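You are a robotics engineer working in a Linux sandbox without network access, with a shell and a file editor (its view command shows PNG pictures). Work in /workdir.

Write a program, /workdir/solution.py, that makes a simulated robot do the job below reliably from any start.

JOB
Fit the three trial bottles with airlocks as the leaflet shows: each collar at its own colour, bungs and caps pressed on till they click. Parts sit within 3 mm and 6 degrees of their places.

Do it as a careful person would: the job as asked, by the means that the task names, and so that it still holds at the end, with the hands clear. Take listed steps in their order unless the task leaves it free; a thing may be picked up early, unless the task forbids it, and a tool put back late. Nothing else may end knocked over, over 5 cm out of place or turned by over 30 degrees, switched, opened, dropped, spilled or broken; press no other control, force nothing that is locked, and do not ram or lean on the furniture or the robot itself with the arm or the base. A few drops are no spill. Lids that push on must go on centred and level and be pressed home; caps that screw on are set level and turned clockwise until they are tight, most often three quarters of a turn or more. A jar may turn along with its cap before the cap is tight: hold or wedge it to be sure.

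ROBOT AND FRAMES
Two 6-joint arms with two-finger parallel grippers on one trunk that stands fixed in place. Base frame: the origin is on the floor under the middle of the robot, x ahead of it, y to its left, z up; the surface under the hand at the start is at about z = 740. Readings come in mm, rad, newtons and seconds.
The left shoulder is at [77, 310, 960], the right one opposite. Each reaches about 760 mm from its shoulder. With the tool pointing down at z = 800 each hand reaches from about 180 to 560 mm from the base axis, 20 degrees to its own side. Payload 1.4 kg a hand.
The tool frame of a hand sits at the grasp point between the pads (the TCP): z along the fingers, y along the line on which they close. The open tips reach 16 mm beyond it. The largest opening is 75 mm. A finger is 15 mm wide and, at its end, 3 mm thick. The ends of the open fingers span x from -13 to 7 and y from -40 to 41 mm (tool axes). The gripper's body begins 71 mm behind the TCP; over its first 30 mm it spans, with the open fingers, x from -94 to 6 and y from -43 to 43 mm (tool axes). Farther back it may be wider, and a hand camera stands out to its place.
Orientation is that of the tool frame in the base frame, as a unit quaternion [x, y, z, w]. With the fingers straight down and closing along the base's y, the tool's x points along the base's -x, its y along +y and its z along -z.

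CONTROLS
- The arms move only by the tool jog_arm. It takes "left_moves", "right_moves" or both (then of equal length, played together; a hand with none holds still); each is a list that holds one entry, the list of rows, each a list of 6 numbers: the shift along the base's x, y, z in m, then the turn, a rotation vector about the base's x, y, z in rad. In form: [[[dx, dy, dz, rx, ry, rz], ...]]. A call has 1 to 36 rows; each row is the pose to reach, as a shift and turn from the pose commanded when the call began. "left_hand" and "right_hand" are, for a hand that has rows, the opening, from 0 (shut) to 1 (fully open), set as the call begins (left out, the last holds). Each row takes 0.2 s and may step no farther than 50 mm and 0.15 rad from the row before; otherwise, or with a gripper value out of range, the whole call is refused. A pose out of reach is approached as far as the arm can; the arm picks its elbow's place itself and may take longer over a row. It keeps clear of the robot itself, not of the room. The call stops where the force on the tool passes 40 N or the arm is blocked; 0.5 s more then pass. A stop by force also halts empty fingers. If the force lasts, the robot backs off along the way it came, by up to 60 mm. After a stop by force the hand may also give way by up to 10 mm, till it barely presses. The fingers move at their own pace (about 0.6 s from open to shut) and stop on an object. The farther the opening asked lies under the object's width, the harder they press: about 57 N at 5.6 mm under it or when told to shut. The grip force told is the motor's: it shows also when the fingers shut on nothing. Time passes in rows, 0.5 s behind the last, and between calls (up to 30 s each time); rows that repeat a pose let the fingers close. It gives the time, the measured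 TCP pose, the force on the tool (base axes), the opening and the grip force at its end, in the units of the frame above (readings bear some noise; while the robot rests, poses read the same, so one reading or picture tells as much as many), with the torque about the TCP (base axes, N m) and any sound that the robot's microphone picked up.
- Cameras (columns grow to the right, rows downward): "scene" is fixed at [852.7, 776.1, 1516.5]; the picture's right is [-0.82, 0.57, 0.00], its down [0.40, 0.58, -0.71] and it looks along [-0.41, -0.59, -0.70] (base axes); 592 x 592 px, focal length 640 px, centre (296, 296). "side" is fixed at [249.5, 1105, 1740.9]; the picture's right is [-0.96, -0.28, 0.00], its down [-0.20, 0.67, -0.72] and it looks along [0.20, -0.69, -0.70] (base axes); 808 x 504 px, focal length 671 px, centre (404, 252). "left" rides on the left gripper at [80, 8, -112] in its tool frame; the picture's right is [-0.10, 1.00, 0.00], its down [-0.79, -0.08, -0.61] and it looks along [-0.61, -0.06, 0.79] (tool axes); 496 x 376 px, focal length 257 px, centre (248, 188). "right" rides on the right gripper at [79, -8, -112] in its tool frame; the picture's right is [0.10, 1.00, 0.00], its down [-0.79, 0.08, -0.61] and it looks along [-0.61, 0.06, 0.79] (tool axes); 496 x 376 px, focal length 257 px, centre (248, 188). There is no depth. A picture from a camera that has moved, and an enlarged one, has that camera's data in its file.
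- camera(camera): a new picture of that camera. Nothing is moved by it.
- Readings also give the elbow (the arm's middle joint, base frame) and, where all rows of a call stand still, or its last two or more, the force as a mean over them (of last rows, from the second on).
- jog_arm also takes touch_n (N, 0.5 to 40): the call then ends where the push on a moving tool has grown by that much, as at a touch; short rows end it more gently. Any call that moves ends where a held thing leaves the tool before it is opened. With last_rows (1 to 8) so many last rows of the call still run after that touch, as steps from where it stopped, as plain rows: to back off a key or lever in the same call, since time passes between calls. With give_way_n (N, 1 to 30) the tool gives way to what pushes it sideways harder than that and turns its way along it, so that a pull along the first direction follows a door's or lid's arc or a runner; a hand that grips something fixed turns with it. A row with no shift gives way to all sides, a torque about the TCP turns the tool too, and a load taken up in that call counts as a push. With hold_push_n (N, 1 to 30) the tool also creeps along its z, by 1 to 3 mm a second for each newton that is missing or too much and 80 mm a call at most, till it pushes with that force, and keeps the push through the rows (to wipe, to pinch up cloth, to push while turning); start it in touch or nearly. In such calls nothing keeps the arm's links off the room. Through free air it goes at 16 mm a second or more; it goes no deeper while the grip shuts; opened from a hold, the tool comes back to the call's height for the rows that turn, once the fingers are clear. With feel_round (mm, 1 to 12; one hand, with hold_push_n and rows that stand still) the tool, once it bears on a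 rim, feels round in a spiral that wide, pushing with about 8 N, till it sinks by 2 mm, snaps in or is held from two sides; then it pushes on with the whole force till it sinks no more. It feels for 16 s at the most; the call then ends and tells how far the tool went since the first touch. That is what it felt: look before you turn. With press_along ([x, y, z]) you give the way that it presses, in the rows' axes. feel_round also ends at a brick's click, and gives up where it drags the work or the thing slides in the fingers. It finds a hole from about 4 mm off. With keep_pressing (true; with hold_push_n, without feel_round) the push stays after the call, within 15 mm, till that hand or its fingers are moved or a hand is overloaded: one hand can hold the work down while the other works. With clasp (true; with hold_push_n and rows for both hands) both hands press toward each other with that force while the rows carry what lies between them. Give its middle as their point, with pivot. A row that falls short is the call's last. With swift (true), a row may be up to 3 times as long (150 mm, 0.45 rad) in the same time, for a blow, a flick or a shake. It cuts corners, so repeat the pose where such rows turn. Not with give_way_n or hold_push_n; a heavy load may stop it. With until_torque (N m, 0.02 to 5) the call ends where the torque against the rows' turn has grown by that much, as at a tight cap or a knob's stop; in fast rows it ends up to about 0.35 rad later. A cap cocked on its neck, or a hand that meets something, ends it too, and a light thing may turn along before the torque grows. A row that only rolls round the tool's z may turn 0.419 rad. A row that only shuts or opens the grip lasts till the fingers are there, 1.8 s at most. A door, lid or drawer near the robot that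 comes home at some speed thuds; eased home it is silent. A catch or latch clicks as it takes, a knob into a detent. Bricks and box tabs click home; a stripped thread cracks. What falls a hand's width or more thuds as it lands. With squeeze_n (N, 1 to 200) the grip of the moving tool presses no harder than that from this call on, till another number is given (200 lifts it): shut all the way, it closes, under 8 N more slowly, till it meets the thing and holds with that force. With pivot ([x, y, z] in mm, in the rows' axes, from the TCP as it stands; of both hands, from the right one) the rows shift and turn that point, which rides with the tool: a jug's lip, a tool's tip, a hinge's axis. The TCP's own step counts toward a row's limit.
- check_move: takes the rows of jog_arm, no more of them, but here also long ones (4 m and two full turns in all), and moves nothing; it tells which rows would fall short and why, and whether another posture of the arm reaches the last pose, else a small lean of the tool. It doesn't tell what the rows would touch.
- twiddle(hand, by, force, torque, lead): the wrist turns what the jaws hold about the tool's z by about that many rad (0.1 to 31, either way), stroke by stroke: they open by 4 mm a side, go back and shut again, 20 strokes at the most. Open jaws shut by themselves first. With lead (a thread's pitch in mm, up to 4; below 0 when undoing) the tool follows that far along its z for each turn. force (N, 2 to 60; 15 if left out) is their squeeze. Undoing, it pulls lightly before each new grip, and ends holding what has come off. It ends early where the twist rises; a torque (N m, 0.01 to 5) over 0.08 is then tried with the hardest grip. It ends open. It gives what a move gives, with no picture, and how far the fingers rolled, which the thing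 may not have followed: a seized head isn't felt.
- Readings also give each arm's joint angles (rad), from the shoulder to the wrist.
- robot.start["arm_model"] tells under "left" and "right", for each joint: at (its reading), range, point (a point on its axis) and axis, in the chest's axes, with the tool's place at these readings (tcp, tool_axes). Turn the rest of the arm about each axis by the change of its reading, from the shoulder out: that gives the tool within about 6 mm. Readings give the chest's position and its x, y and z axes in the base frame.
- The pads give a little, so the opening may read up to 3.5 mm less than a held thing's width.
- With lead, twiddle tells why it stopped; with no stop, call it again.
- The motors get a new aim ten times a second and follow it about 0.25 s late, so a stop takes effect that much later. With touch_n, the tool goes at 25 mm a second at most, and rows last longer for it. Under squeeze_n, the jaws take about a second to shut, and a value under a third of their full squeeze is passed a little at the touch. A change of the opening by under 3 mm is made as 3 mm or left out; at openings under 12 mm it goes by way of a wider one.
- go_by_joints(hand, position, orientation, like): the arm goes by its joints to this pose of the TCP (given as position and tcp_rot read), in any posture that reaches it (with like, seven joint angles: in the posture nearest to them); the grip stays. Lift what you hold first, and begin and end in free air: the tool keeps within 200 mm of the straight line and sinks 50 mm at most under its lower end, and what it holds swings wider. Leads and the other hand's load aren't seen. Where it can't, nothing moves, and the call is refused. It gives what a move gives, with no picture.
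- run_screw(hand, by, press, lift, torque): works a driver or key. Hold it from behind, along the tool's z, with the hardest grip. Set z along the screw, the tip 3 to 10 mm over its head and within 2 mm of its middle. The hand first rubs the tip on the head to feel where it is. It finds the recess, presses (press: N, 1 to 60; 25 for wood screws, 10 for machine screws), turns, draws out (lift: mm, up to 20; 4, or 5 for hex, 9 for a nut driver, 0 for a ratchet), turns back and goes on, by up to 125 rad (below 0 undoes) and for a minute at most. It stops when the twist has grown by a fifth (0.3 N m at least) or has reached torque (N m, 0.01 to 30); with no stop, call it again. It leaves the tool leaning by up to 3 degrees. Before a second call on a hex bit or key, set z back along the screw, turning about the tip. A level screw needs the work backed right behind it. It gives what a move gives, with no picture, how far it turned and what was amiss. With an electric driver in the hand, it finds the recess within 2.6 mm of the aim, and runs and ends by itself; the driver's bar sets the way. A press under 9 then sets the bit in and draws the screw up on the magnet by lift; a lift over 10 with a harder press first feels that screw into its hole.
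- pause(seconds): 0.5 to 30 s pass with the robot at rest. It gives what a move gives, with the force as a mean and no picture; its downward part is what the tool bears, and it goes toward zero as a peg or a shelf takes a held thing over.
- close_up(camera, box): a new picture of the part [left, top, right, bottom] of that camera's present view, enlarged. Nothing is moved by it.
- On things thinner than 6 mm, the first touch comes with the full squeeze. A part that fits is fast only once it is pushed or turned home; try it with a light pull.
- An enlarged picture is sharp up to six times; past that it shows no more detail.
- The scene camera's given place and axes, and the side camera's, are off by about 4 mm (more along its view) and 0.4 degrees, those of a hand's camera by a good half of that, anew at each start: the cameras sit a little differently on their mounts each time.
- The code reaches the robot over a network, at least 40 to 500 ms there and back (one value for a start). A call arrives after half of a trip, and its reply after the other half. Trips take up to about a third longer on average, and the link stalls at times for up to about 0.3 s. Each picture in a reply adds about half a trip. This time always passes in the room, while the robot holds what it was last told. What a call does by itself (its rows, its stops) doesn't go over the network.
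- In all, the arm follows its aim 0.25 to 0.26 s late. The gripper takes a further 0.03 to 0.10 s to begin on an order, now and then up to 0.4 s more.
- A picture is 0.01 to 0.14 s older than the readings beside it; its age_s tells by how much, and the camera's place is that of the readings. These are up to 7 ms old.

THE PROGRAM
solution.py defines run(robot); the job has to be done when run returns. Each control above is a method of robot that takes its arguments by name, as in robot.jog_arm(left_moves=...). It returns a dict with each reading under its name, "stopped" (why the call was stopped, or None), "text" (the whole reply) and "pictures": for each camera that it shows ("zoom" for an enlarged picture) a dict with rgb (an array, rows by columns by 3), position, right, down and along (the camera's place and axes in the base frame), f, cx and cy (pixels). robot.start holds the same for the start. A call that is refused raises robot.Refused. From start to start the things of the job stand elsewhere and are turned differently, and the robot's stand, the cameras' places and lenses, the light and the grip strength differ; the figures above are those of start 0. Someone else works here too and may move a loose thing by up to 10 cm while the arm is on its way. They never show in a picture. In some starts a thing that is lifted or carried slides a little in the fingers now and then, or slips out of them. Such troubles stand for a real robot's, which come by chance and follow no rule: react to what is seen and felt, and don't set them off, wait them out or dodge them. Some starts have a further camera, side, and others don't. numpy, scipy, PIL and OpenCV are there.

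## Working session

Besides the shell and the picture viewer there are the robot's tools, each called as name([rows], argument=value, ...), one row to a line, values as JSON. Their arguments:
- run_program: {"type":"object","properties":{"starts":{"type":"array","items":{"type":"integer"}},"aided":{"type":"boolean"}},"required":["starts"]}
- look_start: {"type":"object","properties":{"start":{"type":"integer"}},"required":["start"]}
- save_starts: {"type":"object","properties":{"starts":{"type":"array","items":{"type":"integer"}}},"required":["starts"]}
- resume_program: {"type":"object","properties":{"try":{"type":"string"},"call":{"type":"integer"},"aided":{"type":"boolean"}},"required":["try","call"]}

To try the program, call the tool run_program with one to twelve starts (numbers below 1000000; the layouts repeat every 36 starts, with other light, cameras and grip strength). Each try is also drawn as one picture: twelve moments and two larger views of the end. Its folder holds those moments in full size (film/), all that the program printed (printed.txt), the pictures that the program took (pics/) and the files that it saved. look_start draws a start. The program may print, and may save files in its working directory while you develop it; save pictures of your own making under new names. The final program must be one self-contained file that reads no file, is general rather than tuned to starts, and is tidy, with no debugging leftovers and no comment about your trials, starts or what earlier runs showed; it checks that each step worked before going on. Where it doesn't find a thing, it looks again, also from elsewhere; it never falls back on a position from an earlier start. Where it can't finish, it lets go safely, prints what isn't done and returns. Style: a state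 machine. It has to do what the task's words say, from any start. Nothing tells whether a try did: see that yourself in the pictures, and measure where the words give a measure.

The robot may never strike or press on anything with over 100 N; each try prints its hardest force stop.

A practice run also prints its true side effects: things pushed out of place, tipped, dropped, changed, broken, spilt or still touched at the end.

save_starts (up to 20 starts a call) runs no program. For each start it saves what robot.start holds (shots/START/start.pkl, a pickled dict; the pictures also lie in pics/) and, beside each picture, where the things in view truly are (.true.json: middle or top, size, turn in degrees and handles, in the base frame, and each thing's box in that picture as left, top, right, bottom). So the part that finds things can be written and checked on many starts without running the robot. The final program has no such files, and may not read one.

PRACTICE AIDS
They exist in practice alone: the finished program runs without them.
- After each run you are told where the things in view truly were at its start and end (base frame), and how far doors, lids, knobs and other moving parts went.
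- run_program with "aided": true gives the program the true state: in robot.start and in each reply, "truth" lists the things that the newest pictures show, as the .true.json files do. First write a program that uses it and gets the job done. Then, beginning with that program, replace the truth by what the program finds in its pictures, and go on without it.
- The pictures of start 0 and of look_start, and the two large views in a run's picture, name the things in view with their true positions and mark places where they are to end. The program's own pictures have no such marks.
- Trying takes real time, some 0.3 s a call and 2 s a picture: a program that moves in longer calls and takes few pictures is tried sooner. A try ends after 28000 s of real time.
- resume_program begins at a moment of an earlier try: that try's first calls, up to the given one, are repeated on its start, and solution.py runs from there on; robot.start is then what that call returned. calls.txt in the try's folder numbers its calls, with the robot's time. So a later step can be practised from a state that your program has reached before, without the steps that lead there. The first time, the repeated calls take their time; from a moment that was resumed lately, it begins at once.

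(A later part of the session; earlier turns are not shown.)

```bash
cd /workdir; cat src/30_vision.py src/40_robot.py
```

```text
# ---------------------------------------------------------------------------------------------
# Pictures, and fitting solids to their edges
# ---------------------------------------------------------------------------------------------

def camera_pose(picture):
    axes = np.array([picture["right"], picture["down"], picture["along"]], float).T
    return shift(picture["position"]) @ turn(Rotation.from_matrix(axes).as_rotvec())


def sample(image, pixels):
    """Values of an image at pixel positions of any shape; zero outside it."""
    flat = (pixels.reshape(-1, 2) - 0.5).astype(np.float32)
    grid = np.pad(flat, ((0, 256 - len(flat) % 256), (0, 0))).reshape(-1, 256, 2)
    values = cv2.remap(image, grid, None, cv2.INTER_LINEAR)
    return values.reshape((-1,) + image.shape[2:])[:len(flat)].reshape(
        pixels.shape[:-1] + image.shape[2:])


class View:
    """A picture, its camera's pose, how well that is known, and the robot's parts before it."""

    def __init__(self, picture, pose):
        self.rgb, self.focal = picture["rgb"], picture["f"]
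        self.centre = np.array([picture["cx"], picture["cy"]], float)
        self.size = np.array(self.rgb.shape[1::-1])
        self.picture, self.pose = picture, pose
        self.doubt, self.screens, self.marks = 1.0, [], None

    @property
    def eye(self):
        return self.pose[:3, 3]

    def project(self, points):
        local = (points - self.eye) @ self.pose[:3, :3]
        return self.centre + self.focal * local[..., :2] / np.maximum(local[..., 2:], 1e-3)

    def ray(self, pixels):
        local = (np.asarray(pixels, float) - self.centre) / self.focal
        return unit(local @ self.pose[:3, :2].T + self.pose[:3, 2])

    def on_level(self, pixels, height):
        ray = self.ray(pixels)
        return self.eye + ray * (height - self.eye[2]) / np.minimum(ray[..., 2:], -1e-3)

    def scale(self, point):
        """Pixels per mm at a point."""
        return self.focal / max((point - self.eye) @ self.pose[:3, 2], 1.0)

    def shows(self, points, others=(), border=3):
        pixels = self.project(points)
        shown = ((pixels > border) & (pixels < self.size - border)).all(-1)
        shown &= (points - self.eye) @ self.pose[:3, 2] > 0
        for thing in itertools.chain(self.screens, others):
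            towards = thing.place - self.eye
            if (norm(np.cross(unit(points - self.eye), towards)) < thing.shape.bound).any():
                shown &= ~thing.hides(points, self.eye)
        return shown

    def outline(self, thing, step, others=()):
        """A thing's visible edges: their points, pixels and normals in the picture."""
        points, tangents = thing.edges(self.eye, step)
        shown = self.shows(points, others)
        points, pixels = points[shown], self.project(points[shown])
        along = unit(self.project(points + 0.1 * tangents[shown]) - pixels)
        return points, pixels, along[:, ::-1] * [-1, 1]

    @cached_property
    def smooth(self):
        return cv2.GaussianBlur(self.rgb.astype(np.float32), (0, 0), 0.9)

    @cached_property
    def tensor(self):
        """Colour gradient as (cos, sin) of its doubled angle times its square, and the square."""
        dx, dy = (cv2.Sobel(self.smooth, cv2.CV_32F, k, 1 - k, scale=1 / 8) for k in (1, 0))
        return np.dstack([(dx * dx - dy * dy).sum(2), 2 * (dx * dy).sum(2),
                          (dx * dx + dy * dy).sum(2)])

    @cached_property
    def faint(self):
        """The squared gradient at which an edge begins to stand out from the grain."""
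        return max(8 * float(np.percentile(self.tensor[::3, ::3, 2], 35)), 3.0)

    @cached_property
    def directions(self):
        """Edge direction as a doubled angle, of length 1 on clear edges and 0 on blank ground."""
        return self.tensor[..., :2] / (self.tensor[..., 2:] + self.faint)

    @cached_property
    def hsv(self):
        """Hue in degrees, saturation from 0 to 1, and value, each as an image."""
        return cv2.split(cv2.cvtColor(self.smooth, cv2.COLOR_RGB2HSV))

    def around(self, place, radius, scale, marks=None):
        """The part of the view round a place, shrunk to at most `scale` pixels per mm."""
        middle, half = self.project(place), 1.15 * radius * self.scale(place)
        low = np.clip(middle - half, 0, self.size - 16).astype(int)
        high = np.clip(middle + half, low + 16, self.size).astype(int)
        factor = min(scale / self.scale(place), 1.0)

        def cut(image):
            return cv2.resize(image[low[1]:high[1], low[0]:high[0]], None, fx=factor, fy=factor,
                              interpolation=cv2.INTER_AREA)

        cx, cy = (self.centre - low) * factor
        part = View({"rgb": cut(self.rgb), "f": self.focal * factor, "cx": cx, "cy": cy}, self.pose)
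        part.doubt, part.screens, part.faint = self.doubt, self.screens, self.faint
        part.marks = None if marks is None else cut(marks.astype(np.float32))
        return part

    def agreement(self, thing, slides, others=()):
        """How well a thing's outline, and its fill with any marks, agree when slid by pixels."""
        _, pixels, normals = self.outline(thing, 3 * thing.shape.step, others)
        found = sample(self.directions, pixels + slides[:, None]).reshape(len(slides), -1)
        scores = found @ doubled(normals).ravel().astype(np.float32) / (len(pixels) + 8)
        if self.marks is not None:
            fill = self.project(apply(thing.pose, thing.shape.fill))
            scores += 0.4 * sample(self.marks, fill + slides[:, None]).mean(1)
        return scores

    def slide(self, thing, radius, others=()):
        """The thing slid across the line of sight to where it agrees best, and scored."""
        scale = self.scale(thing.place)
        slides = square(int(radius * scale))
        scores = self.agreement(thing, slides, others)
        moved = shift(self.pose[:3, :2] @ slides[scores.argmax()] / scale) @ thing.pose
        return Thing(thing.kind, thing.shape, moved, float(scores.max()))

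    def find_edges(self, pixels, normals, reach):
        """How far along each normal the likeliest edge lies, and how clear it is (0 to 1)."""
        steps = np.linspace(-reach - 1, reach + 1, 4 * int(min(reach, 10)) + 9)
        tensor = sample(self.tensor, pixels[:, None] + steps[:, None] * normals[:, None])
        across = (tensor[..., :2] * doubled(normals)[:, None]).sum(2)
        strength = np.maximum(across + tensor[..., 2], 0) ** 0.5
        clear = np.clip(across / (tensor[..., 2] + self.faint), 0, 1)
        left, middle, right = strength[:, :-2], strength[:, 1:-1], strength[:, 2:]
        merit = ((middle > left) & (middle >= right)) * clear[:, 1:-1] * middle ** 0.3
        merit = merit * np.exp(-(steps[1:-1] / reach) ** 2)
        best = (np.arange(len(pixels)), merit.argmax(1))
        bend = np.minimum(left[best] - 2 * middle[best] + right[best], -1e-6)
        fine = np.clip((left[best] - right[best]) / (2 * bend), -1, 1) * (steps[1] - steps[0])
        return steps[1:-1][best[1]] + fine, clear[:, 1:-1][best] * (merit[best] > 0)


def square(half):
    steps = np.arange(-half, half + 1)
    return np.stack(np.meshgrid(steps, steps), -1).reshape(-1, 2)


def doubled(normals):
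    return np.stack([normals[..., 0] ** 2 - normals[..., 1] ** 2,
                     2 * normals[..., 0] * normals[..., 1]], -1)


@dataclass
class Fit:
    """A fitted thing, the share of its visible edges that were found, and their length."""
    thing: Thing
    match: float
    seen: float
    covariance: np.ndarray


def edge_equations(thing, view, slack, reach, others):
    """One equation for each edge point, in the thing's twist and the picture's slide and swell."""
    points, pixels, normals = view.outline(thing, thing.shape.step, others)
    scale, outward = view.scale(thing.place), pixels - view.project(thing.place)
    sliding = np.c_[normals * scale, (outward * normals).sum(1)]
    pixels = pixels + slack[:2] * scale + slack[2] * outward
    window, noise = max(reach * scale, 1.5), max(0.5, 0.15 * scale)
    gaps, clear = view.find_edges(pixels, normals, window)
    depth, sight = (points - view.eye) @ view.pose[:3, 2], ((pixels - view.centre) * normals).sum(1)
    push = np.c_[normals * view.focal, -sight] @ view.pose[:3, :3].T / depth[:, None]
    slopes = np.c_[push, np.cross(points - thing.place, push), sliding]
    return slopes / noise, gaps / noise, clear, np.full(len(points), max(0.4 * window / noise, 1.2))


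def leeway(shifts, turns, frame=np.eye(4)):
    """A prior on a twist: how far a thing may shift and turn, along and about a frame's axes."""
    axes = frame[:3, :3]
    return block_diag(*(axes / np.square(spread) @ axes.T for spread in (shifts, turns)))


def first_slack(things, view, others):
    """The slide (mm) within a view's doubt that best lays the things on their edges; no swell."""
    if view.doubt < 1.5:
        return np.zeros(3)
    bound = max(norm(thing.place - things[0].place) + thing.shape.bound for thing in things)
    coarse = view.around(things[0].place, bound + 2 * view.doubt, np.clip(40 / things[0].shape.bound, 0.6, 1.6))
    scale = coarse.scale(things[0].place)
    slides = square(int(2 * view.doubt * scale))
    scores = np.mean([coarse.agreement(thing, slides, others) for thing in things], axis=0)
    return np.r_[slides[np.argmax(scores - 0.02 * (norm(slides) / scale / view.doubt) ** 2)] / scale, 0]


def fit_together(things, leeways, views, reaches, others=()):
    """Move things till their edges lie on those in the pictures; returns a Fit for each.

    reaches: how far to look for edges (mm), round by round. Each picture may slide by its doubt
    and swell a little, for all things alike, so that their relative places come out better than
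    the cameras' poses are known.
    """
    anchors, count = things, 6 * len(things)
    prior = block_diag(*leeways, *(np.diag(np.array([view.doubt, view.doubt, 0.004]) ** -2) for view in views))
    slack = np.array([first_slack(things, view, others) for view in views]).reshape(-1, 3)
    for reach in reaches:
        equations = []
        for (i, thing), (k, view) in itertools.product(enumerate(things), enumerate(views)):
            screens = list(others) + things[:i] + things[i + 1:]
            slopes, *rest = edge_equations(thing, view, slack[k], reach, screens)
            rows = np.zeros((len(slopes), len(prior)))
            rows[:, np.r_[6 * i:6 * i + 6, count + 3 * k:count + 3 * k + 3]] = slopes
            equations.append((rows, *rest, np.full(len(rows), i)))
        rows, gaps, weights, widths, owners = map(np.concatenate, zip(*equations))
        state = np.concatenate([twist_between(anchor.pose, thing.pose)
                                for anchor, thing in zip(anchors, things)] + [slack.ravel()])
        change = np.zeros(len(prior))
        for _ in range(4):
            trust = weights / (1 + ((gaps - rows @ change) / widths) ** 2) ** 2
            hessian = rows.T @ (rows * trust[:, None]) / 4 + prior
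            change = np.linalg.solve(hessian, rows.T @ (trust * gaps) / 4 - prior @ state)
        things = [thing.at(nudge(thing.pose, change[6 * i:6 * i + 6])) for i, thing in enumerate(things)]
        slack = slack + change[count:].reshape(-1, 3)
    found, covariance = np.sqrt(weights) * (abs(gaps - rows @ change) < 1.5), np.linalg.inv(hessian)
    return [Fit(thing, found[owners == i].sum() / max((owners == i).sum(), 1),
                (owners == i).sum() * thing.shape.step, covariance[6 * i:6 * i + 6, 6 * i:6 * i + 6])
            for i, thing in enumerate(things)]


def fit(thing, prior, views, reaches, others=()):
    return fit_together([thing], [prior], views, reaches, others)[0]


def best_fit(guesses, views, radius, prior, reaches, others=(), count=4):
    """Slide each guess over the first view, fit the likeliest to all, and return the best."""
    coarse = views[0].around(guesses[0].place, guesses[0].shape.bound + 1.5 * radius, 0.7)
    slid = sorted((coarse.slide(guess, radius, others) for guess in guesses), key=lambda thing: -thing.score)
    return max((fit(thing, prior, views, reaches, others) for thing in slid[:count]),
               key=lambda seen: seen.match)


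def best_shift(thing, shifts, views, others=()):
    """The thing shifted by the one of these vectors that most views bear out, and scored."""
    scores = np.zeros(len(shifts))
    for view in views:
        slack = square(int(round(view.doubt * view.scale(thing.place) * 0.7)))
        slides = view.project(thing.place + shifts)[:, None] - view.project(thing.place) + slack
        scores += view.agreement(thing, slides.reshape(-1, 2), others).reshape(len(shifts), -1).max(1)
    return Thing(thing.kind, thing.shape, shift(shifts[scores.argmax()]) @ thing.pose, scores.max())
# ---------------------------------------------------------------------------------------------
# The robot: kinematics, cameras and arms
# ---------------------------------------------------------------------------------------------

SHOULDER_REACH, UPPER_ARM, FOREARM, WRIST = 20.0, 264.0, np.array([-60.0, 0, 245]), 74.0
TOOL = np.array([44, 0, 166.3])
JOINT_LIMITS = np.array([[-2.0, -1.45, 0.45, -1.5, -1.4, -2.02], [2.0, 2.0, 2.95, 1.5, 1.4, 2.02]])


def link_poses(joints):
    """Poses of the upper arm, forearm, wrist and tool in the shoulder's frame."""
    swing, lift, elbow, pitch, yaw, roll = np.moveaxis(joints, -1, 0)
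    upper = turn(UP, swing) @ shift(SHOULDER_REACH * EX) @ turn(EY, lift)
    fore = upper @ shift(UPPER_ARM * UP) @ turn(EY, elbow)
    wrist = fore @ shift(FOREARM) @ turn(EY, pitch) @ shift(WRIST * UP)
    return upper, fore, wrist, wrist @ turn(EX, yaw) @ turn(UP, roll) @ shift(TOOL)


def joints_for(tool):
    """The elbow-up joint angles for tool poses in the shoulder's frame; straight if too far."""
    wrist = apply(tool, -TOOL)
    swing = np.arctan2(wrist[..., 1], wrist[..., 0])
    axes = turn(UP, -swing) @ tool
    pitch = np.arctan2(axes[..., 0, 2], axes[..., 2, 2]) % (2 * np.pi)
    out = norm(wrist[..., :2]) - SHOULDER_REACH - WRIST * np.sin(pitch)
    rise, fore = wrist[..., 2] - WRIST * np.cos(pitch), norm(FOREARM)
    bend = np.arccos(np.clip((out ** 2 + rise ** 2 - UPPER_ARM ** 2 - fore ** 2)
                             / (2 * UPPER_ARM * fore), -1, 1))
    lift = np.arctan2(out, rise) - np.arctan2(fore * np.sin(bend), UPPER_ARM + fore * np.cos(bend))
    elbow = bend - np.arctan2(FOREARM[0], FOREARM[2])
    return np.stack([swing, lift, elbow, pitch - lift - elbow,
                     np.arcsin(np.clip(-axes[..., 1, 2], -1, 1)),
                     np.arctan2(axes[..., 1, 0], axes[..., 1, 1])], -1)


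class Camera:
    """A fixed camera. The errors of its told pose are learnt from sightings of the stand."""

    spread = np.r_[[5.0] * 3, [0.4 * DEG] * 3]

    def __init__(self, robot, name):
        self.robot, self.name = robot, name
        self.first = robot.start["pictures"][name]
        self.errors, self.sightings = np.zeros(len(self.spread)), []

    def told(self):
        return camera_pose(self.first)

    def corrected(self, told, errors):
        return nudge(told, errors)

    def learn(self, view, seen, stand):
        """Take in that the stand was fitted as `seen` in a view of this camera."""
        floor = np.diag(np.r_[[0.4] * 3, [0.15 * DEG] * 3] ** 2)
        weight = np.linalg.cholesky(np.linalg.inv(seen.covariance + floor)).T
        self.sightings.append((camera_pose(view.picture), inverse(view.pose) @ seen.thing.pose,
                               stand.pose, weight))

        def misfit(scaled):
            return np.concatenate([scaled] + [
                weight @ twist_between(truth, self.corrected(told, scaled * self.spread) @ relative)
                for told, relative, truth, weight in self.sightings])

        solution = least_squares(misfit, self.errors / self.spread, loss="soft_l1", f_scale=2.5)
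        self.errors = solution.x * self.spread

    def present(self):
        """A view with the camera's present pose, to aim with."""
        return View(self.first, self.corrected(self.told(), self.errors))

    def take(self, window=None):
        """A new picture: all of it, or the window [left, top, right, bottom] enlarged."""
        if window is None:
            picture = self.robot.camera(camera=self.name)["pictures"][self.name]
        else:
            window = [int(round(edge)) for edge in window]
            picture = self.robot.close_up(camera=self.name, box=window)["pictures"]["zoom"]
        return View(picture, self.corrected(camera_pose(picture), self.errors))

    def window(self, points, border):
        """The window that shows these points with a border in mm, or None if they are outside."""
        view = self.present()
        pixels, middle = view.project(points), points.mean(0)
        if not view.shows(middle[None])[0]:
            return None
        low, high = pixels.min(0), pixels.max(0)
        half = ((high - low) / 2 + border * view.scale(middle)) / view.size
        half = np.clip(half.max(), 1 / 12, 1 / 2) * view.size
        centre = np.clip((low + high) / 2, half, view.size - half)
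        return np.r_[centre - half, centre + half]


class Arm(Camera):
    """An arm with its hand camera. Joint angles are as read; poses are true ones.

    Its errors are those of the joint readings, of the shoulder's place and lean, of the tool's
    place and of the camera's lean. Friction makes each joint trail its aim; the moves allow for it.
    """

    spread = np.r_[np.array([1, 1, 1, 4, 1.5, 3]) * DEG, [18.0] * 3, [0.6 * DEG] * 2,
                   [1.5] * 3, [0.25 * DEG] * 3]

    def __init__(self, robot, name):
        super().__init__(robot, name)
        self.side = 1 if name == "left" else -1
        self.shoulder = np.array(robot.start["chest position"]) + [60, 300 * self.side, 0]
        self.read(robot.start)
        self.told_mount = self.mount = inverse(self.read_pose(self.joints)) @ camera_pose(self.first)
        self.aim, self.opening = self.joints, OPEN
        self.sag, self.trim = np.zeros(6), np.zeros(3)
        self.play = np.array([0.08, 0.22, 0.15, 0.45, 0.5, 0.5]) * DEG

    def read(self, reply):
        rotation = Rotation.from_quat(reply[f"{self.name}_tcp_rot"]).as_rotvec()
        self.joints = joints_for(shift(reply[f"{self.name}_position"] - self.shoulder) @ turn(rotation))
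        self.width = reply[f"{self.name}_gripper_width"]
        self.reply = reply

    def read_pose(self, joints):
        return shift(self.shoulder) @ link_poses(joints)[-1]

    def base(self, errors):
        return shift(self.shoulder + errors[6:9] + self.trim) @ turn(np.r_[errors[9:11], 0])

    def told(self):
        return self.read_pose(self.joints) @ self.told_mount

    def corrected(self, told, errors):
        joints = joints_for(shift(-self.shoulder) @ told @ inverse(self.told_mount))
        tool = self.base(errors) @ link_poses(joints + errors[:6])[-1]
        return tool @ nudge(np.eye(4), errors[11:]) @ self.mount

    def check_mount(self):
        """Learn where the camera truly sits from the edges of the open fingers."""
        view = View(self.take().picture, self.told_mount)
        view.doubt = 0.01
        guesses = [Thing("fingers", OPEN_FINGERS, shift(deeper * view.pose[:3, 2])) for deeper in range(-8, 9, 2)]
        seen = best_fit(guesses, [view], 6, leeway(3, 1e-4), (2, 1.5, 1, 1))
        if seen.match > 0.55:
            self.mount = inverse(seen.thing.pose) @ self.told_mount
        return seen.match > 0.55

    def pose(self, joints=None):
        joints = self.joints if joints is None else joints
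        return self.base(self.errors) @ link_poses(joints + self.errors[:6])[-1] @ shift(self.errors[11:14])

    def solve(self, poses):
        """The joint angles for tool poses, and by how much they lie within their limits."""
        true = joints_for(inverse(self.base(self.errors)) @ poses @ shift(-self.errors[11:14]))
        joints = true - self.errors[:6]
        room = np.minimum(np.minimum(joints, true) - JOINT_LIMITS[0],
                          JOINT_LIMITS[1] - np.maximum(joints, true))
        return joints, room.min(-1)

    def balls(self, joints, opening):
        """The centres and radii of balls that fill the arm, finger tips first."""
        hand = np.vstack([FINGER_BALLS, FINGER_BALLS * [1, -1, 1, 1], HAND_BALLS,
                          CAMERA_BALL * [1, self.side, 1, 1]])
        groups = (hand, WRIST_BALLS, FOREARM_BALLS, UPPER_ARM_BALLS)
        upper, fore, wrist, tool = (self.base(self.errors) @ link for link in link_poses(joints + self.errors[:6]))
        links = (tool @ shift(self.errors[11:14]), wrist, fore, upper)
        centres = np.concatenate([apply(link, group[:, :3]) for link, group in zip(links, groups)], -2)
        outward, count = (tool[..., :3, 1] * np.asarray(opening)[..., None] / 2)[..., None, :], len(FINGER_BALLS)
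        centres[..., :count, :] += outward
        centres[..., count:2 * count, :] -= outward
        return centres, np.vstack(groups)[:, 3]

    def bulk(self):
        """The arm as it stands now, as an obstacle."""
        return Thing("arm", Balls(np.column_stack(self.balls(self.joints, self.width))), np.eye(4))

    def fingers(self):
        return [Thing("finger", block, self.pose() @ shift(side * self.width / 2 * EY))
                for side, blocks in FINGER_BLOCKS.items() for block in blocks]

    def jog(self, path, opening=None, **options):
        """Play one row for each set of joint angles; returns whether it ended early."""
        if opening is not None:
            self.opening = opening
            options[f"{self.name}_hand"] = float(np.clip(opening / OPEN, 0, 1))
        for first in range(0, len(path), 36):
            start, piece = self.read_pose(self.aim), np.array(path[first:first + 36])
            rows = [(twist_between(start, pose) * [1e-3, 1e-3, 1e-3, 1, 1, 1]).tolist()
                    for pose in self.read_pose(piece)]
            self.read(self.robot.jog_arm(**{f"{self.name}_moves": [rows]}, **options))
            self.aim = piece[-1]
            if self.reply["stopped"] or "out of reach" in self.reply["text"]:
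                self.aim, self.sag = self.joints, np.zeros(6)
                return True
        return False

    def timed(self, corners, pace):
        """Rows through these joint angles, at most `pace` mm apart and eased at every corner."""
        rows = []
        for start, end in zip(corners, corners[1:]):
            poses = self.read_pose(np.linspace(start, end, 13))
            steps = np.array([twist_between(a, b) for a, b in zip(poses, poses[1:])])
            length = 12 * max(norm(steps[:, :3]).max(), 330 * norm(steps[:, 3:]).max())
            count = int(np.ceil(length / pace)) + (length > pace)
            strides = np.minimum(np.minimum(np.arange(count), np.arange(count)[::-1]) + 0.5, 1)
            rows += list(start + (np.cumsum(strides) / strides.sum())[:, None] * (end - start))
        return rows

    def go(self, corners, pace=42.0, **options):
        """Move through joint angles, aiming past the last by the friction's lag."""
        corners = [self.joints] + list(corners)
        heading = np.tanh((corners[-1] - corners[-2]) / (0.12 * DEG))
        aim = corners[-1] + self.sag + self.play * heading
        rows = self.timed([self.aim] + corners[1:-1] + [aim], pace)
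        if self.jog(rows + [aim], **options):
            return False
        missed = np.clip(corners[-1] - self.joints, -DEG, DEG) * heading ** 2
        if pace < 12:
            self.sag = self.sag + 0.5 * missed
            self.play = np.clip(self.play + 0.2 * missed * heading, 0.03 * DEG, DEG)
        return True

    def glide(self, pose, pace=14.0, **options):
        """Move the tool straight to a pose; returns whether it got there."""
        start = self.pose()
        twist = twist_between(start, pose)
        shares = np.linspace(0, 1, int(norm(twist[:3]) / 25) + 2)[1:]
        joints, room = self.solve(np.array([nudge(start, share * twist) for share in shares]))
        return room.min() > -0.02 and self.go(joints, pace, **options)

    def grip(self, opening, squeeze=200):
        self.jog([self.aim], opening, squeeze_n=squeeze)
```

```bash
cd /workdir; cat src/50_finding.py src/55_bench.py src/60_planning.py
```

```text
# ---------------------------------------------------------------------------------------------
# Finding things
# ---------------------------------------------------------------------------------------------

# Each colour's bounds in hue (degrees), saturation and value.
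COLOURS = {
    "red label": ((-20, 13), (0.2, 1), (95, 256)), "yellow label": ((42, 65), (0.4, 1), (90, 256)),
    "green label": ((85, 175), (0.16, 1), (70, 256)), "brown": ((0, 34), (0.28, 0.8), (25, 170)),
    "wood": ((26, 50), (0.2, 0.6), (135, 256)), "orange": ((17, 36), (0.62, 1), (150, 256)),
    "red": ((-18, 12), (0.42, 1), (110, 256)), "yellow": ((40, 62), (0.6, 1), (110, 256)),
    "green": ((95, 165), (0.3, 1), (70, 256)), "blue": ((200, 245), (0.25, 1), (70, 256)),
    "amber": ((-25, 22), (0.55, 1), (0, 115))}
PLAN_CELL, PLAN_CORNER, PLAN_SIZE = 3.0, np.array([0.0, -600.0]), (360, 540)
PLAN_CELLS = PLAN_CORNER + PLAN_CELL * np.stack(np.indices(PLAN_SIZE), -1)


def standing_out(view, image, table, steps):
    """By how much an image exceeds both its surroundings and its level on the bare table."""
    level = np.median(image[table]) if table.any() else np.median(image)
    width = 2 * int(np.clip(42 * view.scale(view.on_level(view.size / 2, TABLE_TOP)), 20, 120)) + 1
    around = cv2.medianBlur(np.clip((image - level) * steps, 0, 255).astype(np.uint8), width)
    return image - level - around / steps


def coloured(view, colour):
    """The mask of the pixels that have a named colour."""
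    hue, saturation, value = view.hsv
    if colour in COLOURS:
        hues, saturations, values = COLOURS[colour]
        return (((hue - hues[0]) % 360 < hues[1] - hues[0]) & (saturation >= saturations[0])
                & (saturation <= saturations[1]) & (value >= values[0]) & (value < values[1]))
    red, green, blue = cv2.split(np.log(view.smooth + 4))
    table = (value > 90) & (saturation < 0.17)
    if colour == "white":
        return (standing_out(view, blue, table, 250) > 0.1) & (saturation < 0.22)
    tint = cv2.GaussianBlur(1.5 * green - red - 0.5 * blue, (0, 0), 1.2)
    return (standing_out(view, tint, table, 1000) > 0.03) & (value > 70) & (saturation < 0.45)


def plan_of(views, colour, level):
    """For each cell of a plan at some level, the share of the views that show a colour there."""
    cells, total = np.dstack([PLAN_CELLS, np.full(PLAN_SIZE, level)]), 0
    for view in views:
        marks = np.dstack([coloured(view, colour), view.hsv[2] > 45]).astype(np.float32)
        total = total + sample(marks, view.project(cells))
    return total[..., 0] / np.maximum(total[..., 1], np.maximum(total[..., 0], 1))


def plan_guess(views, patches, headings, allowed=True):
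    """The pose on the table at which patches of (colour, xs, ys, height, weight) match best."""
    half = int(max(np.hypot(np.abs(xs).max(), np.abs(ys).max()) for _, xs, ys, _, _ in patches) / PLAN_CELL) + 1
    patterns = {}
    for colour, xs, ys, height, weight in patches:
        pattern = patterns.setdefault((colour, height), np.zeros((2 * half + 1,) * 2, np.float32))
        patch = pattern[tuple(slice(*np.int32(np.round(np.array(ends) / PLAN_CELL + half + 0.5)))
                              for ends in (xs, ys))]
        patch += weight / patch.size
    plans = {(colour, height): plan_of(views, colour, TABLE_TOP + height) for colour, height in patterns}
    guesses = []
    for heading in headings:
        turning = cv2.getRotationMatrix2D((half, half), heading / DEG, 1)
        scores = allowed * sum(cv2.filter2D(plans[key], -1, cv2.warpAffine(pattern, turning, pattern.shape),
                                            borderType=cv2.BORDER_CONSTANT) for key, pattern in patterns.items())
        guesses.append((scores.max(), *PLAN_CELLS.reshape(-1, 2)[scores.argmax()], heading))
    _, x, y, heading = max(guesses)
    return leaning([x, y, TABLE_TOP], heading)


def find_stand(view, guess=None, lean=0.0, others=()):
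    """The stand as a view shows it whose camera may lean by `lean`; or None."""
    if guess is None:
        patches = [("brown", (-126, 126), (-22, 42), 30, 1)] + [
            (f"{colour} label", (x - 28, x + 28), (y - 8, y + 8), 30, 1) for colour, (x, y, _) in LABELS.items()]
        guess = Thing("stand", STAND, plan_guess([view], patches, np.arange(0, 360, 4) * DEG) @ shift(15 * UP))
    leans = np.linspace(-lean, lean, 1 + 2 * int(np.ceil(lean / (3.5 * DEG))))
    guesses = [guess.at(nudge(guess.pose, np.r_[farther * (guess.place - view.eye), x, y, heading]))
               for farther in (leans if lean else (-0.015, 0, 0.015)) for x in leans for y in leans
               for heading in np.array([-1.7, 0, 1.7]) * DEG]
    seen = best_fit(guesses, [view], 9, leeway(10, 3 * DEG), (3, 2.5, 2, 1.5, 1.5, 1, 1), others)
    return seen if seen.match > 0.5 and seen.seen > 600 else None


def find_furniture(views, stand):
    """The two boards, the rack, the leaflet and the other kit's things."""
    def settled(kind, shape, pose):
        coarse = [view.around(pose[:3, 3], shape.bound + 20, 0.6) for view in views
                  if view.shows(apply(pose, shape.corners)).any()]
        shifts = np.pad(square(7) * 2.0, ((0, 0), (0, 1)))
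        guess = max((best_shift(Thing(kind, shape, pose @ turn(UP, heading)), shifts, coarse)
                     for heading in np.arange(-3, 4, 1.5) * DEG), key=lambda thing: thing.score)
        return fit(guess, leeway((4, 4, 0.5), (1e-4, 1e-4, DEG)), views, (4, 3, 2, 1.5, 1), [stand]).thing

    def near(x, y):
        return norm(PLAN_CELLS - stand.place[:2] - [x, y]) < 190

    headings, found = np.arange(-21, 22, 3) * DEG, []
    for shape, side in ((LEFT_BOARD, 1), (RIGHT_BOARD, -1)):
        x, y, _ = shape.corners.max(0)
        patches = [("wood", (-x, x), (-y, y), 10, 2), ("wood", (-x - 24, x + 24), (-y - 24, y + 24), 10, -1.3)]
        found.append(settled("board", shape, plan_guess(views, patches, headings, near(0, 280 * side)) @ shift(5 * UP)))
    found.append(Thing("rack", RACK, found[1].pose @ RACK_ON_BOARD))
    patches = []
    for colour, up, ys in (("brown", 46, (-199, -75)), ("brown", 36, (-35, 35)), ("brown", 220, (90, 180)),
                           ("blue", 48, (-106, -88)), ("blue", 48, (-146, -128)), ("blue", 48, (-186, -168))):
        x, _, z = apply(LEAFLET_FACE, up * EX)
        patches.append((colour, (x - 6, x + 6), ys, z, 1))
    found.append(settled("leaflet", LEAFLET, plan_guess(views, patches, headings, near(230, 20))))
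    patches = [("orange", (-27, 27), (-27, 27), 12, 2), ("red", (255, 295), (-20, 20), 6, 1),
               ("green label", (-110, 270), (50, 110), 0, 1)]
    ring = settled("kit", OTHER_KIT[1][0], plan_guess(views, patches, [0], near(-40, 500)) @ shift(7 * UP))
    return found + [Thing("kit", shape, shift(ring.place * [1, 1, 0] + TABLE_TOP * UP + place))
                    for shape, place in OTHER_KIT]


def resting(kind, place, heading, tilt):
    """A part with its lowest point on the level of a place."""
    thing = Thing(kind, PARTS[kind].shape, leaning(place, heading, tilt))
    radius, height = thing.shape.start.T
    return thing.at(shift(max(radius * np.sin(tilt) - height * np.cos(tilt)) * UP) @ thing.pose)


def flipped(thing):
    return thing.at(thing.pose @ turn(EX, np.pi))


def close_views(views, thing, radius, scale, count=5):
    """The sharpest views that show a thing, cut down to its surroundings."""
    showing = [view for view in views if view.shows(apply(thing.pose, thing.shape.fill[::5])).mean() > 0.4]
    showing.sort(key=lambda view: -view.scale(thing.place))
    return [view.around(thing.place, thing.shape.bound + radius, scale) for view in showing[:count]]


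def recognise(kind, view, marks, pixel, views, others):
    """The part of this kind that best fits the marked blob round a pixel of one view."""
    part, guesses = PARTS[kind], []
    bound, middle = part.shape.bound, view.on_level(pixel, TABLE_TOP + 5 + part.shape.height / 2)
    scale = 24 / bound
    coarse = view.around(middle, 1.8 * bound, scale, marks)
    for tilt in np.array(part.tilts) * DEG:
        for heading in np.linspace(0, 2 * np.pi, int(20 * np.sin(tilt) + 1.5), endpoint=False):
            guess = resting(kind, (TABLE_TOP + 5) * UP, heading, tilt)
            guess.pose[:3, 3] = view.on_level(pixel, guess.place[2])
            guesses.append(coarse.slide(guess, 0.55 * bound + 3, others))
    guesses.sort(key=lambda guess: -guess.score)
    guesses = guesses[:7] + [guess for guess in guesses[7:] if guess.axis[2] > 0.999]
    coarse = close_views(views, guesses[0], 45, scale)
    towards = (view.eye - middle) / (view.eye - middle)[2]
    guesses = sorted((best_shift(guess, np.arange(-12, 36, 1.2 / scale)[:, None] * towards, coarse, others)
                      for guess in guesses), key=lambda guess: -guess.score)
    seen = refine(guesses[:3], views, others)
    if seen.seen:
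        near = close_views(views, seen.thing, 25, 70 / bound)
        seen = fit(grounded(seen.thing, others), leeway((6, 6, 0.3), 2 * DEG), near, (2, 1.5, 1), others)
    seen.thing.score = merit(seen) - 0.01 * min(abs(hovering(seen.thing, others)), 12)
    return seen.thing


def refine(guesses, views, others):
    """The best Fit of a part from these guesses, also trying it the other way up."""
    bound, prior = guesses[0].shape.bound, leeway(5, 12 * DEG)
    near = close_views(views, guesses[0], 25, 70 / bound)
    if not near:
        return Fit(guesses[0], 0, 0, None)
    reaches = np.array([3, 2.2, 1.6, 1.2, 0.8]) * max(bound / 30, 0.8)
    best = max((fit(guess, prior, near, reaches, others) for guess in guesses), key=merit)
    if best.thing.axis[2] < 0.8 and guesses[0].shape is not COLLAR:
        best = max(best, fit(flipped(best.thing), prior, near, reaches, others), key=merit)
    return best


def look_closely(thing, views, others):
    """The Fit of a part that lies about where it is thought to, from a near first view."""
    bound, towards = thing.shape.bound, unit(views[0].eye - thing.place)
    coarse = views[0].around(thing.place, bound + 20, 30 / bound)
    poses = [nudge(thing.pose, np.r_[nearer * towards, turns * 9 * DEG]) for nearer in (-7, 0, 7)
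             for turns in np.vstack([np.zeros(3), np.eye(3), -np.eye(3)])]
    guesses = sorted((coarse.slide(thing.at(pose), 13, others) for pose in poses), key=lambda guess: -guess.score)
    seen = refine(guesses[:2], views, others)
    return fit(seen.thing, leeway(3, 5 * DEG), views, (1, 0.7, 0.5), others)


def grounded(thing, others):
    """A part stood straight if it nearly is, and let down on what lies just beneath it."""
    if thing.axis[2] > np.cos(3 * DEG):
        thing = thing.at(shift(thing.place))
    gap = hovering(thing, others)
    return thing.at(shift(-gap * UP) @ thing.pose) if abs(gap) < 15 else thing


def hovering(thing, others):
    """How far a part would have to sink to rest on the table, a board or the rack."""
    points, gaps = apply(thing.pose, thing.shape.surface(5)), []
    for border in (-7, -2, 4):
        levels = np.full(len(points), TABLE_TOP)
        for support in (other for other in others if other.kind in ("board", "rack")):
            local, top = apply(inverse(support.pose), points), support.corners[:, 2].max()
            above = (abs(local[:, :2]) < support.shape.corners.max(0)[:2] + border).all(1)
            levels = np.where(above & (thing.place[2] > top - 5), np.maximum(levels, top), levels)
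        gaps.append((points[:, 2] - levels).min())
    return min(gaps, key=abs)


def merit(seen):
    """A fit's match, less where few edges were in sight."""
    return seen.match * seen.seen / (seen.seen + seen.thing.shape.bound)


def erase(marks, view, thing, border=4):
    """Unmark the pixels that a thing covers."""
    if ((thing.corners - view.eye) @ view.pose[:3, 2]).min() > 20:
        hull = cv2.convexHull(np.int32(view.project(thing.corners)))
        cv2.fillConvexPoly(marks, hull, 0)
        cv2.polylines(marks, [hull], True, 0, int(2 * border * view.scale(thing.place)) + 1)


def likeliest_blob(views, marks, part, bounds):
    """The marked blob that is most like a whole part: its view's number, middle and pixels."""
    best, likeness = None, 0.1
    for k, view in enumerate(views):
        _, labels, stats, middles = cv2.connectedComponentsWithStats(marks[k])
        for i in np.flatnonzero(stats[1:, 4] > 25) + 1:
            place, (left, top, width, height, area) = view.on_level(middles[i], TABLE_TOP + 20), stats[i]
            share = area / view.scale(place) ** 2 / part.area
            whole = min(left, top, *(view.size - [left + width, top + height])) > 0
            rank = min(share, 1, 9 / share ** 2) * min(view.scale(place), 1.5) * (1 if whole else 0.5)
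            if rank > likeness and (place[:2] > bounds[0]).all() and (place[:2] < bounds[1]).all():
                best, likeness = (k, middles[i], labels == i), rank
    return best


def find_parts(wanted, views, known, bounds):
    """Parts of the wanted kinds (a list, with repeats) that the known things don't account for."""
    found = []
    for colour in dict.fromkeys(part.colour for kind, part in PARTS.items() if kind in wanted):
        kinds = [kind for kind in wanted if PARTS[kind].colour == colour]
        marks = [cv2.morphologyEx(coloured(view, colour).astype(np.uint8), cv2.MORPH_OPEN, np.ones((2, 2)))
                 for view in views]
        for (view, mask), thing in itertools.product(zip(views, marks), known + found):
            if thing.kind not in ("board", "rack") and (colour != "amber" or thing.kind in ("stand", "bottle")):
                erase(mask, view, thing)
        doubtful = []
        for _ in range(4 * len(kinds) + 3):
            blob = likeliest_blob(views, marks, PARTS[kinds[0]], bounds) if kinds else None
            if blob is None:
                break
            k, pixel, pixels = blob
            others = [thing for thing in known + found if thing.kind != "kit"]
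            thing = max((recognise(kind, views[k], marks[k], pixel, views, others)
                         for kind in dict.fromkeys(kinds)), key=lambda thing: thing.score)
            if thing.score > PARTS[thing.kind].sure:
                found.append(thing)
                kinds.remove(thing.kind)
                for view, mask in zip(views, marks):
                    erase(mask, view, thing)
            else:
                doubtful.append(thing)
            if thing not in found or marks[k][pixels].mean() > 0.7:
                marks[k][pixels] = 0
        for thing in sorted(doubtful, key=lambda thing: -thing.score):
            if thing.kind in kinds and all(other.distance(thing.place) > 8 for other in found):
                found.append(thing)
                kinds.remove(thing.kind)
    return found
class Bench:
    """What is known of the things on the table."""

    def __init__(self):
        self.trunk, self.furniture, self.stand = TRUNK, UNSURVEYED, None
        self.loose, self.fitted = [], {}

    def things(self):
        if self.furniture is UNSURVEYED:
            return UNSURVEYED
        return self.furniture + [self.stand] + list(self.fitted.values()) + self.loose

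    def obstacles(self):
        return self.trunk + [TABLE] + self.things()

    def seat(self, kind, colour):
        """The pose in which a part belongs on the bottle of this colour."""
        if kind == "stand":
            return self.stand.pose @ shift(WELLS[colour])
        return self.seat(PARTS[kind].base, colour) @ shift(PARTS[kind].rise * UP)

    def base(self, kind, colour):
        return self.stand if kind == "bottle" else self.fitted[PARTS[kind].base, colour]

    def mark_fitted(self, kind, colour):
        self.fitted[kind, colour] = Thing(kind, PARTS[kind].shape, self.seat(kind, colour))

    def unfitted(self):
        return [job for step in LEAFLET_STEPS for job in step if job not in self.fitted]

    def due(self):
        """What is left of the first leaflet step that isn't finished."""
        step = next((step for step in LEAFLET_STEPS if not set(step) <= set(self.fitted)), [])
        return [job for job in step if job not in self.fitted]

    def bounds(self):
        """The corners of the area where parts may lie."""
        front = self.furniture[5].place - [170, 0, 0]
        return np.array([front[0], front[1] - 1000]), np.array([front[0] + 560, front[1] + 90])

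    def free_spots(self, without, count=9):
        """Level places with room round them, spread over the boards and the table between."""
        boards = self.furniture[:2]
        corners = np.vstack([board.corners for board in boards])
        outline = cv2.convexHull(np.float32(corners[:, :2]))
        spots = grid(*(np.arange(corners[:, k].min(), corners[:, k].max(), 15) for k in (0, 1)), [TABLE_TOP])
        spots = spots[[cv2.pointPolygonTest(outline, tuple(spot[:2]), True) > 25 for spot in spots]]
        inside = np.max([(board.shape.corners.max(0) - abs(apply(inverse(board.pose), spots)))[:, :2].min(1)
                         for board in boards], axis=0)
        spots[:, 2] += 10 * (inside > 0)
        others = [thing for thing in self.things() if thing.kind != "board" and thing is not without]
        room = np.minimum(abs(inside) + 8, clearance((spots + 10 * UP)[:, None], 0, others, 70.0))
        chosen = []
        while len(chosen) < count and room.max() > without.shape.radius + 12:
            chosen.append(spots[room.argmax()])
            room[norm(spots - chosen[-1]) < 65] = 0
        return chosen
# ---------------------------------------------------------------------------------------------
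# Planning: viewpoints, paths, grasps and routes
# ---------------------------------------------------------------------------------------------

JOINT_LEVERS = np.array([450, 420, 330, 230, 170, 110])
SIGHT = turn(EY, -14 * DEG)
RANDOM = np.random.default_rng(0)


def travel(start, end):
    """A measure in mm of how far the arm moves between two sets of joint angles."""
    return norm((end - start) * JOINT_LEVERS)


class Space:
    """The free space of an arm among obstacles, with the fingers' opening and a held thing."""

    def __init__(self, arm, obstacles, opening, held=None):
        self.arm, self.obstacles, self.opening = arm, obstacles, opening
        self.load = np.zeros((0, 3)) if held is None else apply(held.pose, held.shape.surface(9))

    def gaps(self, joints, enough=30.0):
        centres, radii = self.arm.balls(joints, self.opening)
        moving, hand = len(radii) - len(UPPER_ARM_BALLS), slice(2 * len(FINGER_BALLS) - 4, -13)
        own = norm(centres[:, hand, None] - centres[:, None, moving:]) - radii[hand, None] - radii[moving:]
        centres = np.concatenate([centres[:, :moving], apply(self.arm.pose(joints), self.load)], -2)
        radii = np.r_[radii[:moving], np.ones(len(self.load))]
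        return np.minimum(clearance(centres, radii, self.obstacles, enough), own.min((1, 2)) + 5)

    def free(self, start, end, margin):
        """Whether the straight way keeps the margin, or near a tighter end about as much as it."""
        length = travel(start, end)
        far = np.linspace(0, length, int(length / 14) + 3)
        gaps = self.gaps(start + far[:, None] / max(length, 1e-6) * (end - start))
        needed = np.minimum(gaps[0] + 0.15 * far, gaps[-1] + 0.15 * (length - far)) - 1
        return (gaps >= np.minimum(needed, margin)).all()

    def detours(self, ends, count):
        """Clear waypoints: above and behind the ends, and at random round about them."""
        poses = self.arm.pose(ends)
        raised = [shift(up * UP) @ poses @ shift(-back * UP)
                  for up, back in ((50, 0), (110, 0), (180, 0), (0, 60), (60, 60), (130, 80))]
        joints, room = self.arm.solve(np.concatenate(raised))
        mixed = ends[0] + RANDOM.uniform(-0.1, 1.1, (count, 6)) * (ends[1] - ends[0])
        mixed += RANDOM.normal([0, -0.35, 0, 0.2, 0, 0], [0.25, 0.25, 0.35, 0.35, 0.25, 0.3], (count, 6))
        joints = np.vstack([joints[room > 0], mixed[self.arm.solve(self.arm.pose(mixed))[1] > 0.03]])
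        return joints[self.gaps(joints) > 22]

    def path(self, start, end, margin=20.0):
        """The corners of a short free way, or None."""
        if self.free(start, end, margin):
            return [end]
        for count in (30, 120):
            nodes = np.vstack([start, end, self.detours(np.array([start, end]), count)])
            lengths, checked = travel(nodes[:, None], nodes) + 60, set()
            for _ in range(150):
                total, before = dijkstra(lengths, indices=1, return_predecessors=True)
                if not np.isfinite(total[0]):
                    break
                way = [0]
                while way[-1] != 1:
                    way.append(before[way[-1]])
                for a, b in zip(way, way[1:]):
                    if (a, b) not in checked and not self.free(nodes[a], nodes[b], margin):
                        lengths[a, b] = lengths[b, a] = np.inf
                        break
                    checked.add((a, b))
                else:
                    return list(nodes[way[1:]])
        return None

    def viewpoints(self, points, distances, slants):
        """Clear postures that have these points before the camera: joints, share shown, slant."""
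        headings, rolls = np.arange(16) * np.pi / 8, np.arange(12) * np.pi / 6
        distance, slant, heading, roll = np.reshape(np.meshgrid(distances, slants, headings, rolls), (4, -1))
        sights = (leaning(points.mean(0), heading, np.pi - slant) @ turn(UP, roll)
                  @ shift(-distance[:, None] * UP))
        joints, room = self.arm.solve(sights @ inverse(shift(self.arm.mount[:3, 3]) @ SIGHT))
        usable = np.flatnonzero(room > 0.05)
        usable = usable[self.gaps(joints[usable]) > 22]
        cameras = self.arm.pose(joints[usable]) @ self.arm.mount
        local = apply(inverse(cameras), points)
        across, down = np.moveaxis(local[..., :2] / local[..., 2:], -1, 0)
        shown = (abs(across) < 0.93) & (abs(down) < 0.7) & (local[..., 2] > 0)
        shown &= (down < -0.15) | (abs(across) > 0.5 + 0.6 * down)
        rays = points + np.linspace(0.03, 0.7, 16)[:, None, None, None] * (cameras[:, None, :3, 3] - points)
        solid = [thing for thing in self.obstacles if thing.kind not in ("unknown", "table")]
        shown &= (clearance(rays[..., None, :], 0, solid, 1.0) > 0).all(0)
        return joints[usable], shown.mean(1), slant[usable]
```

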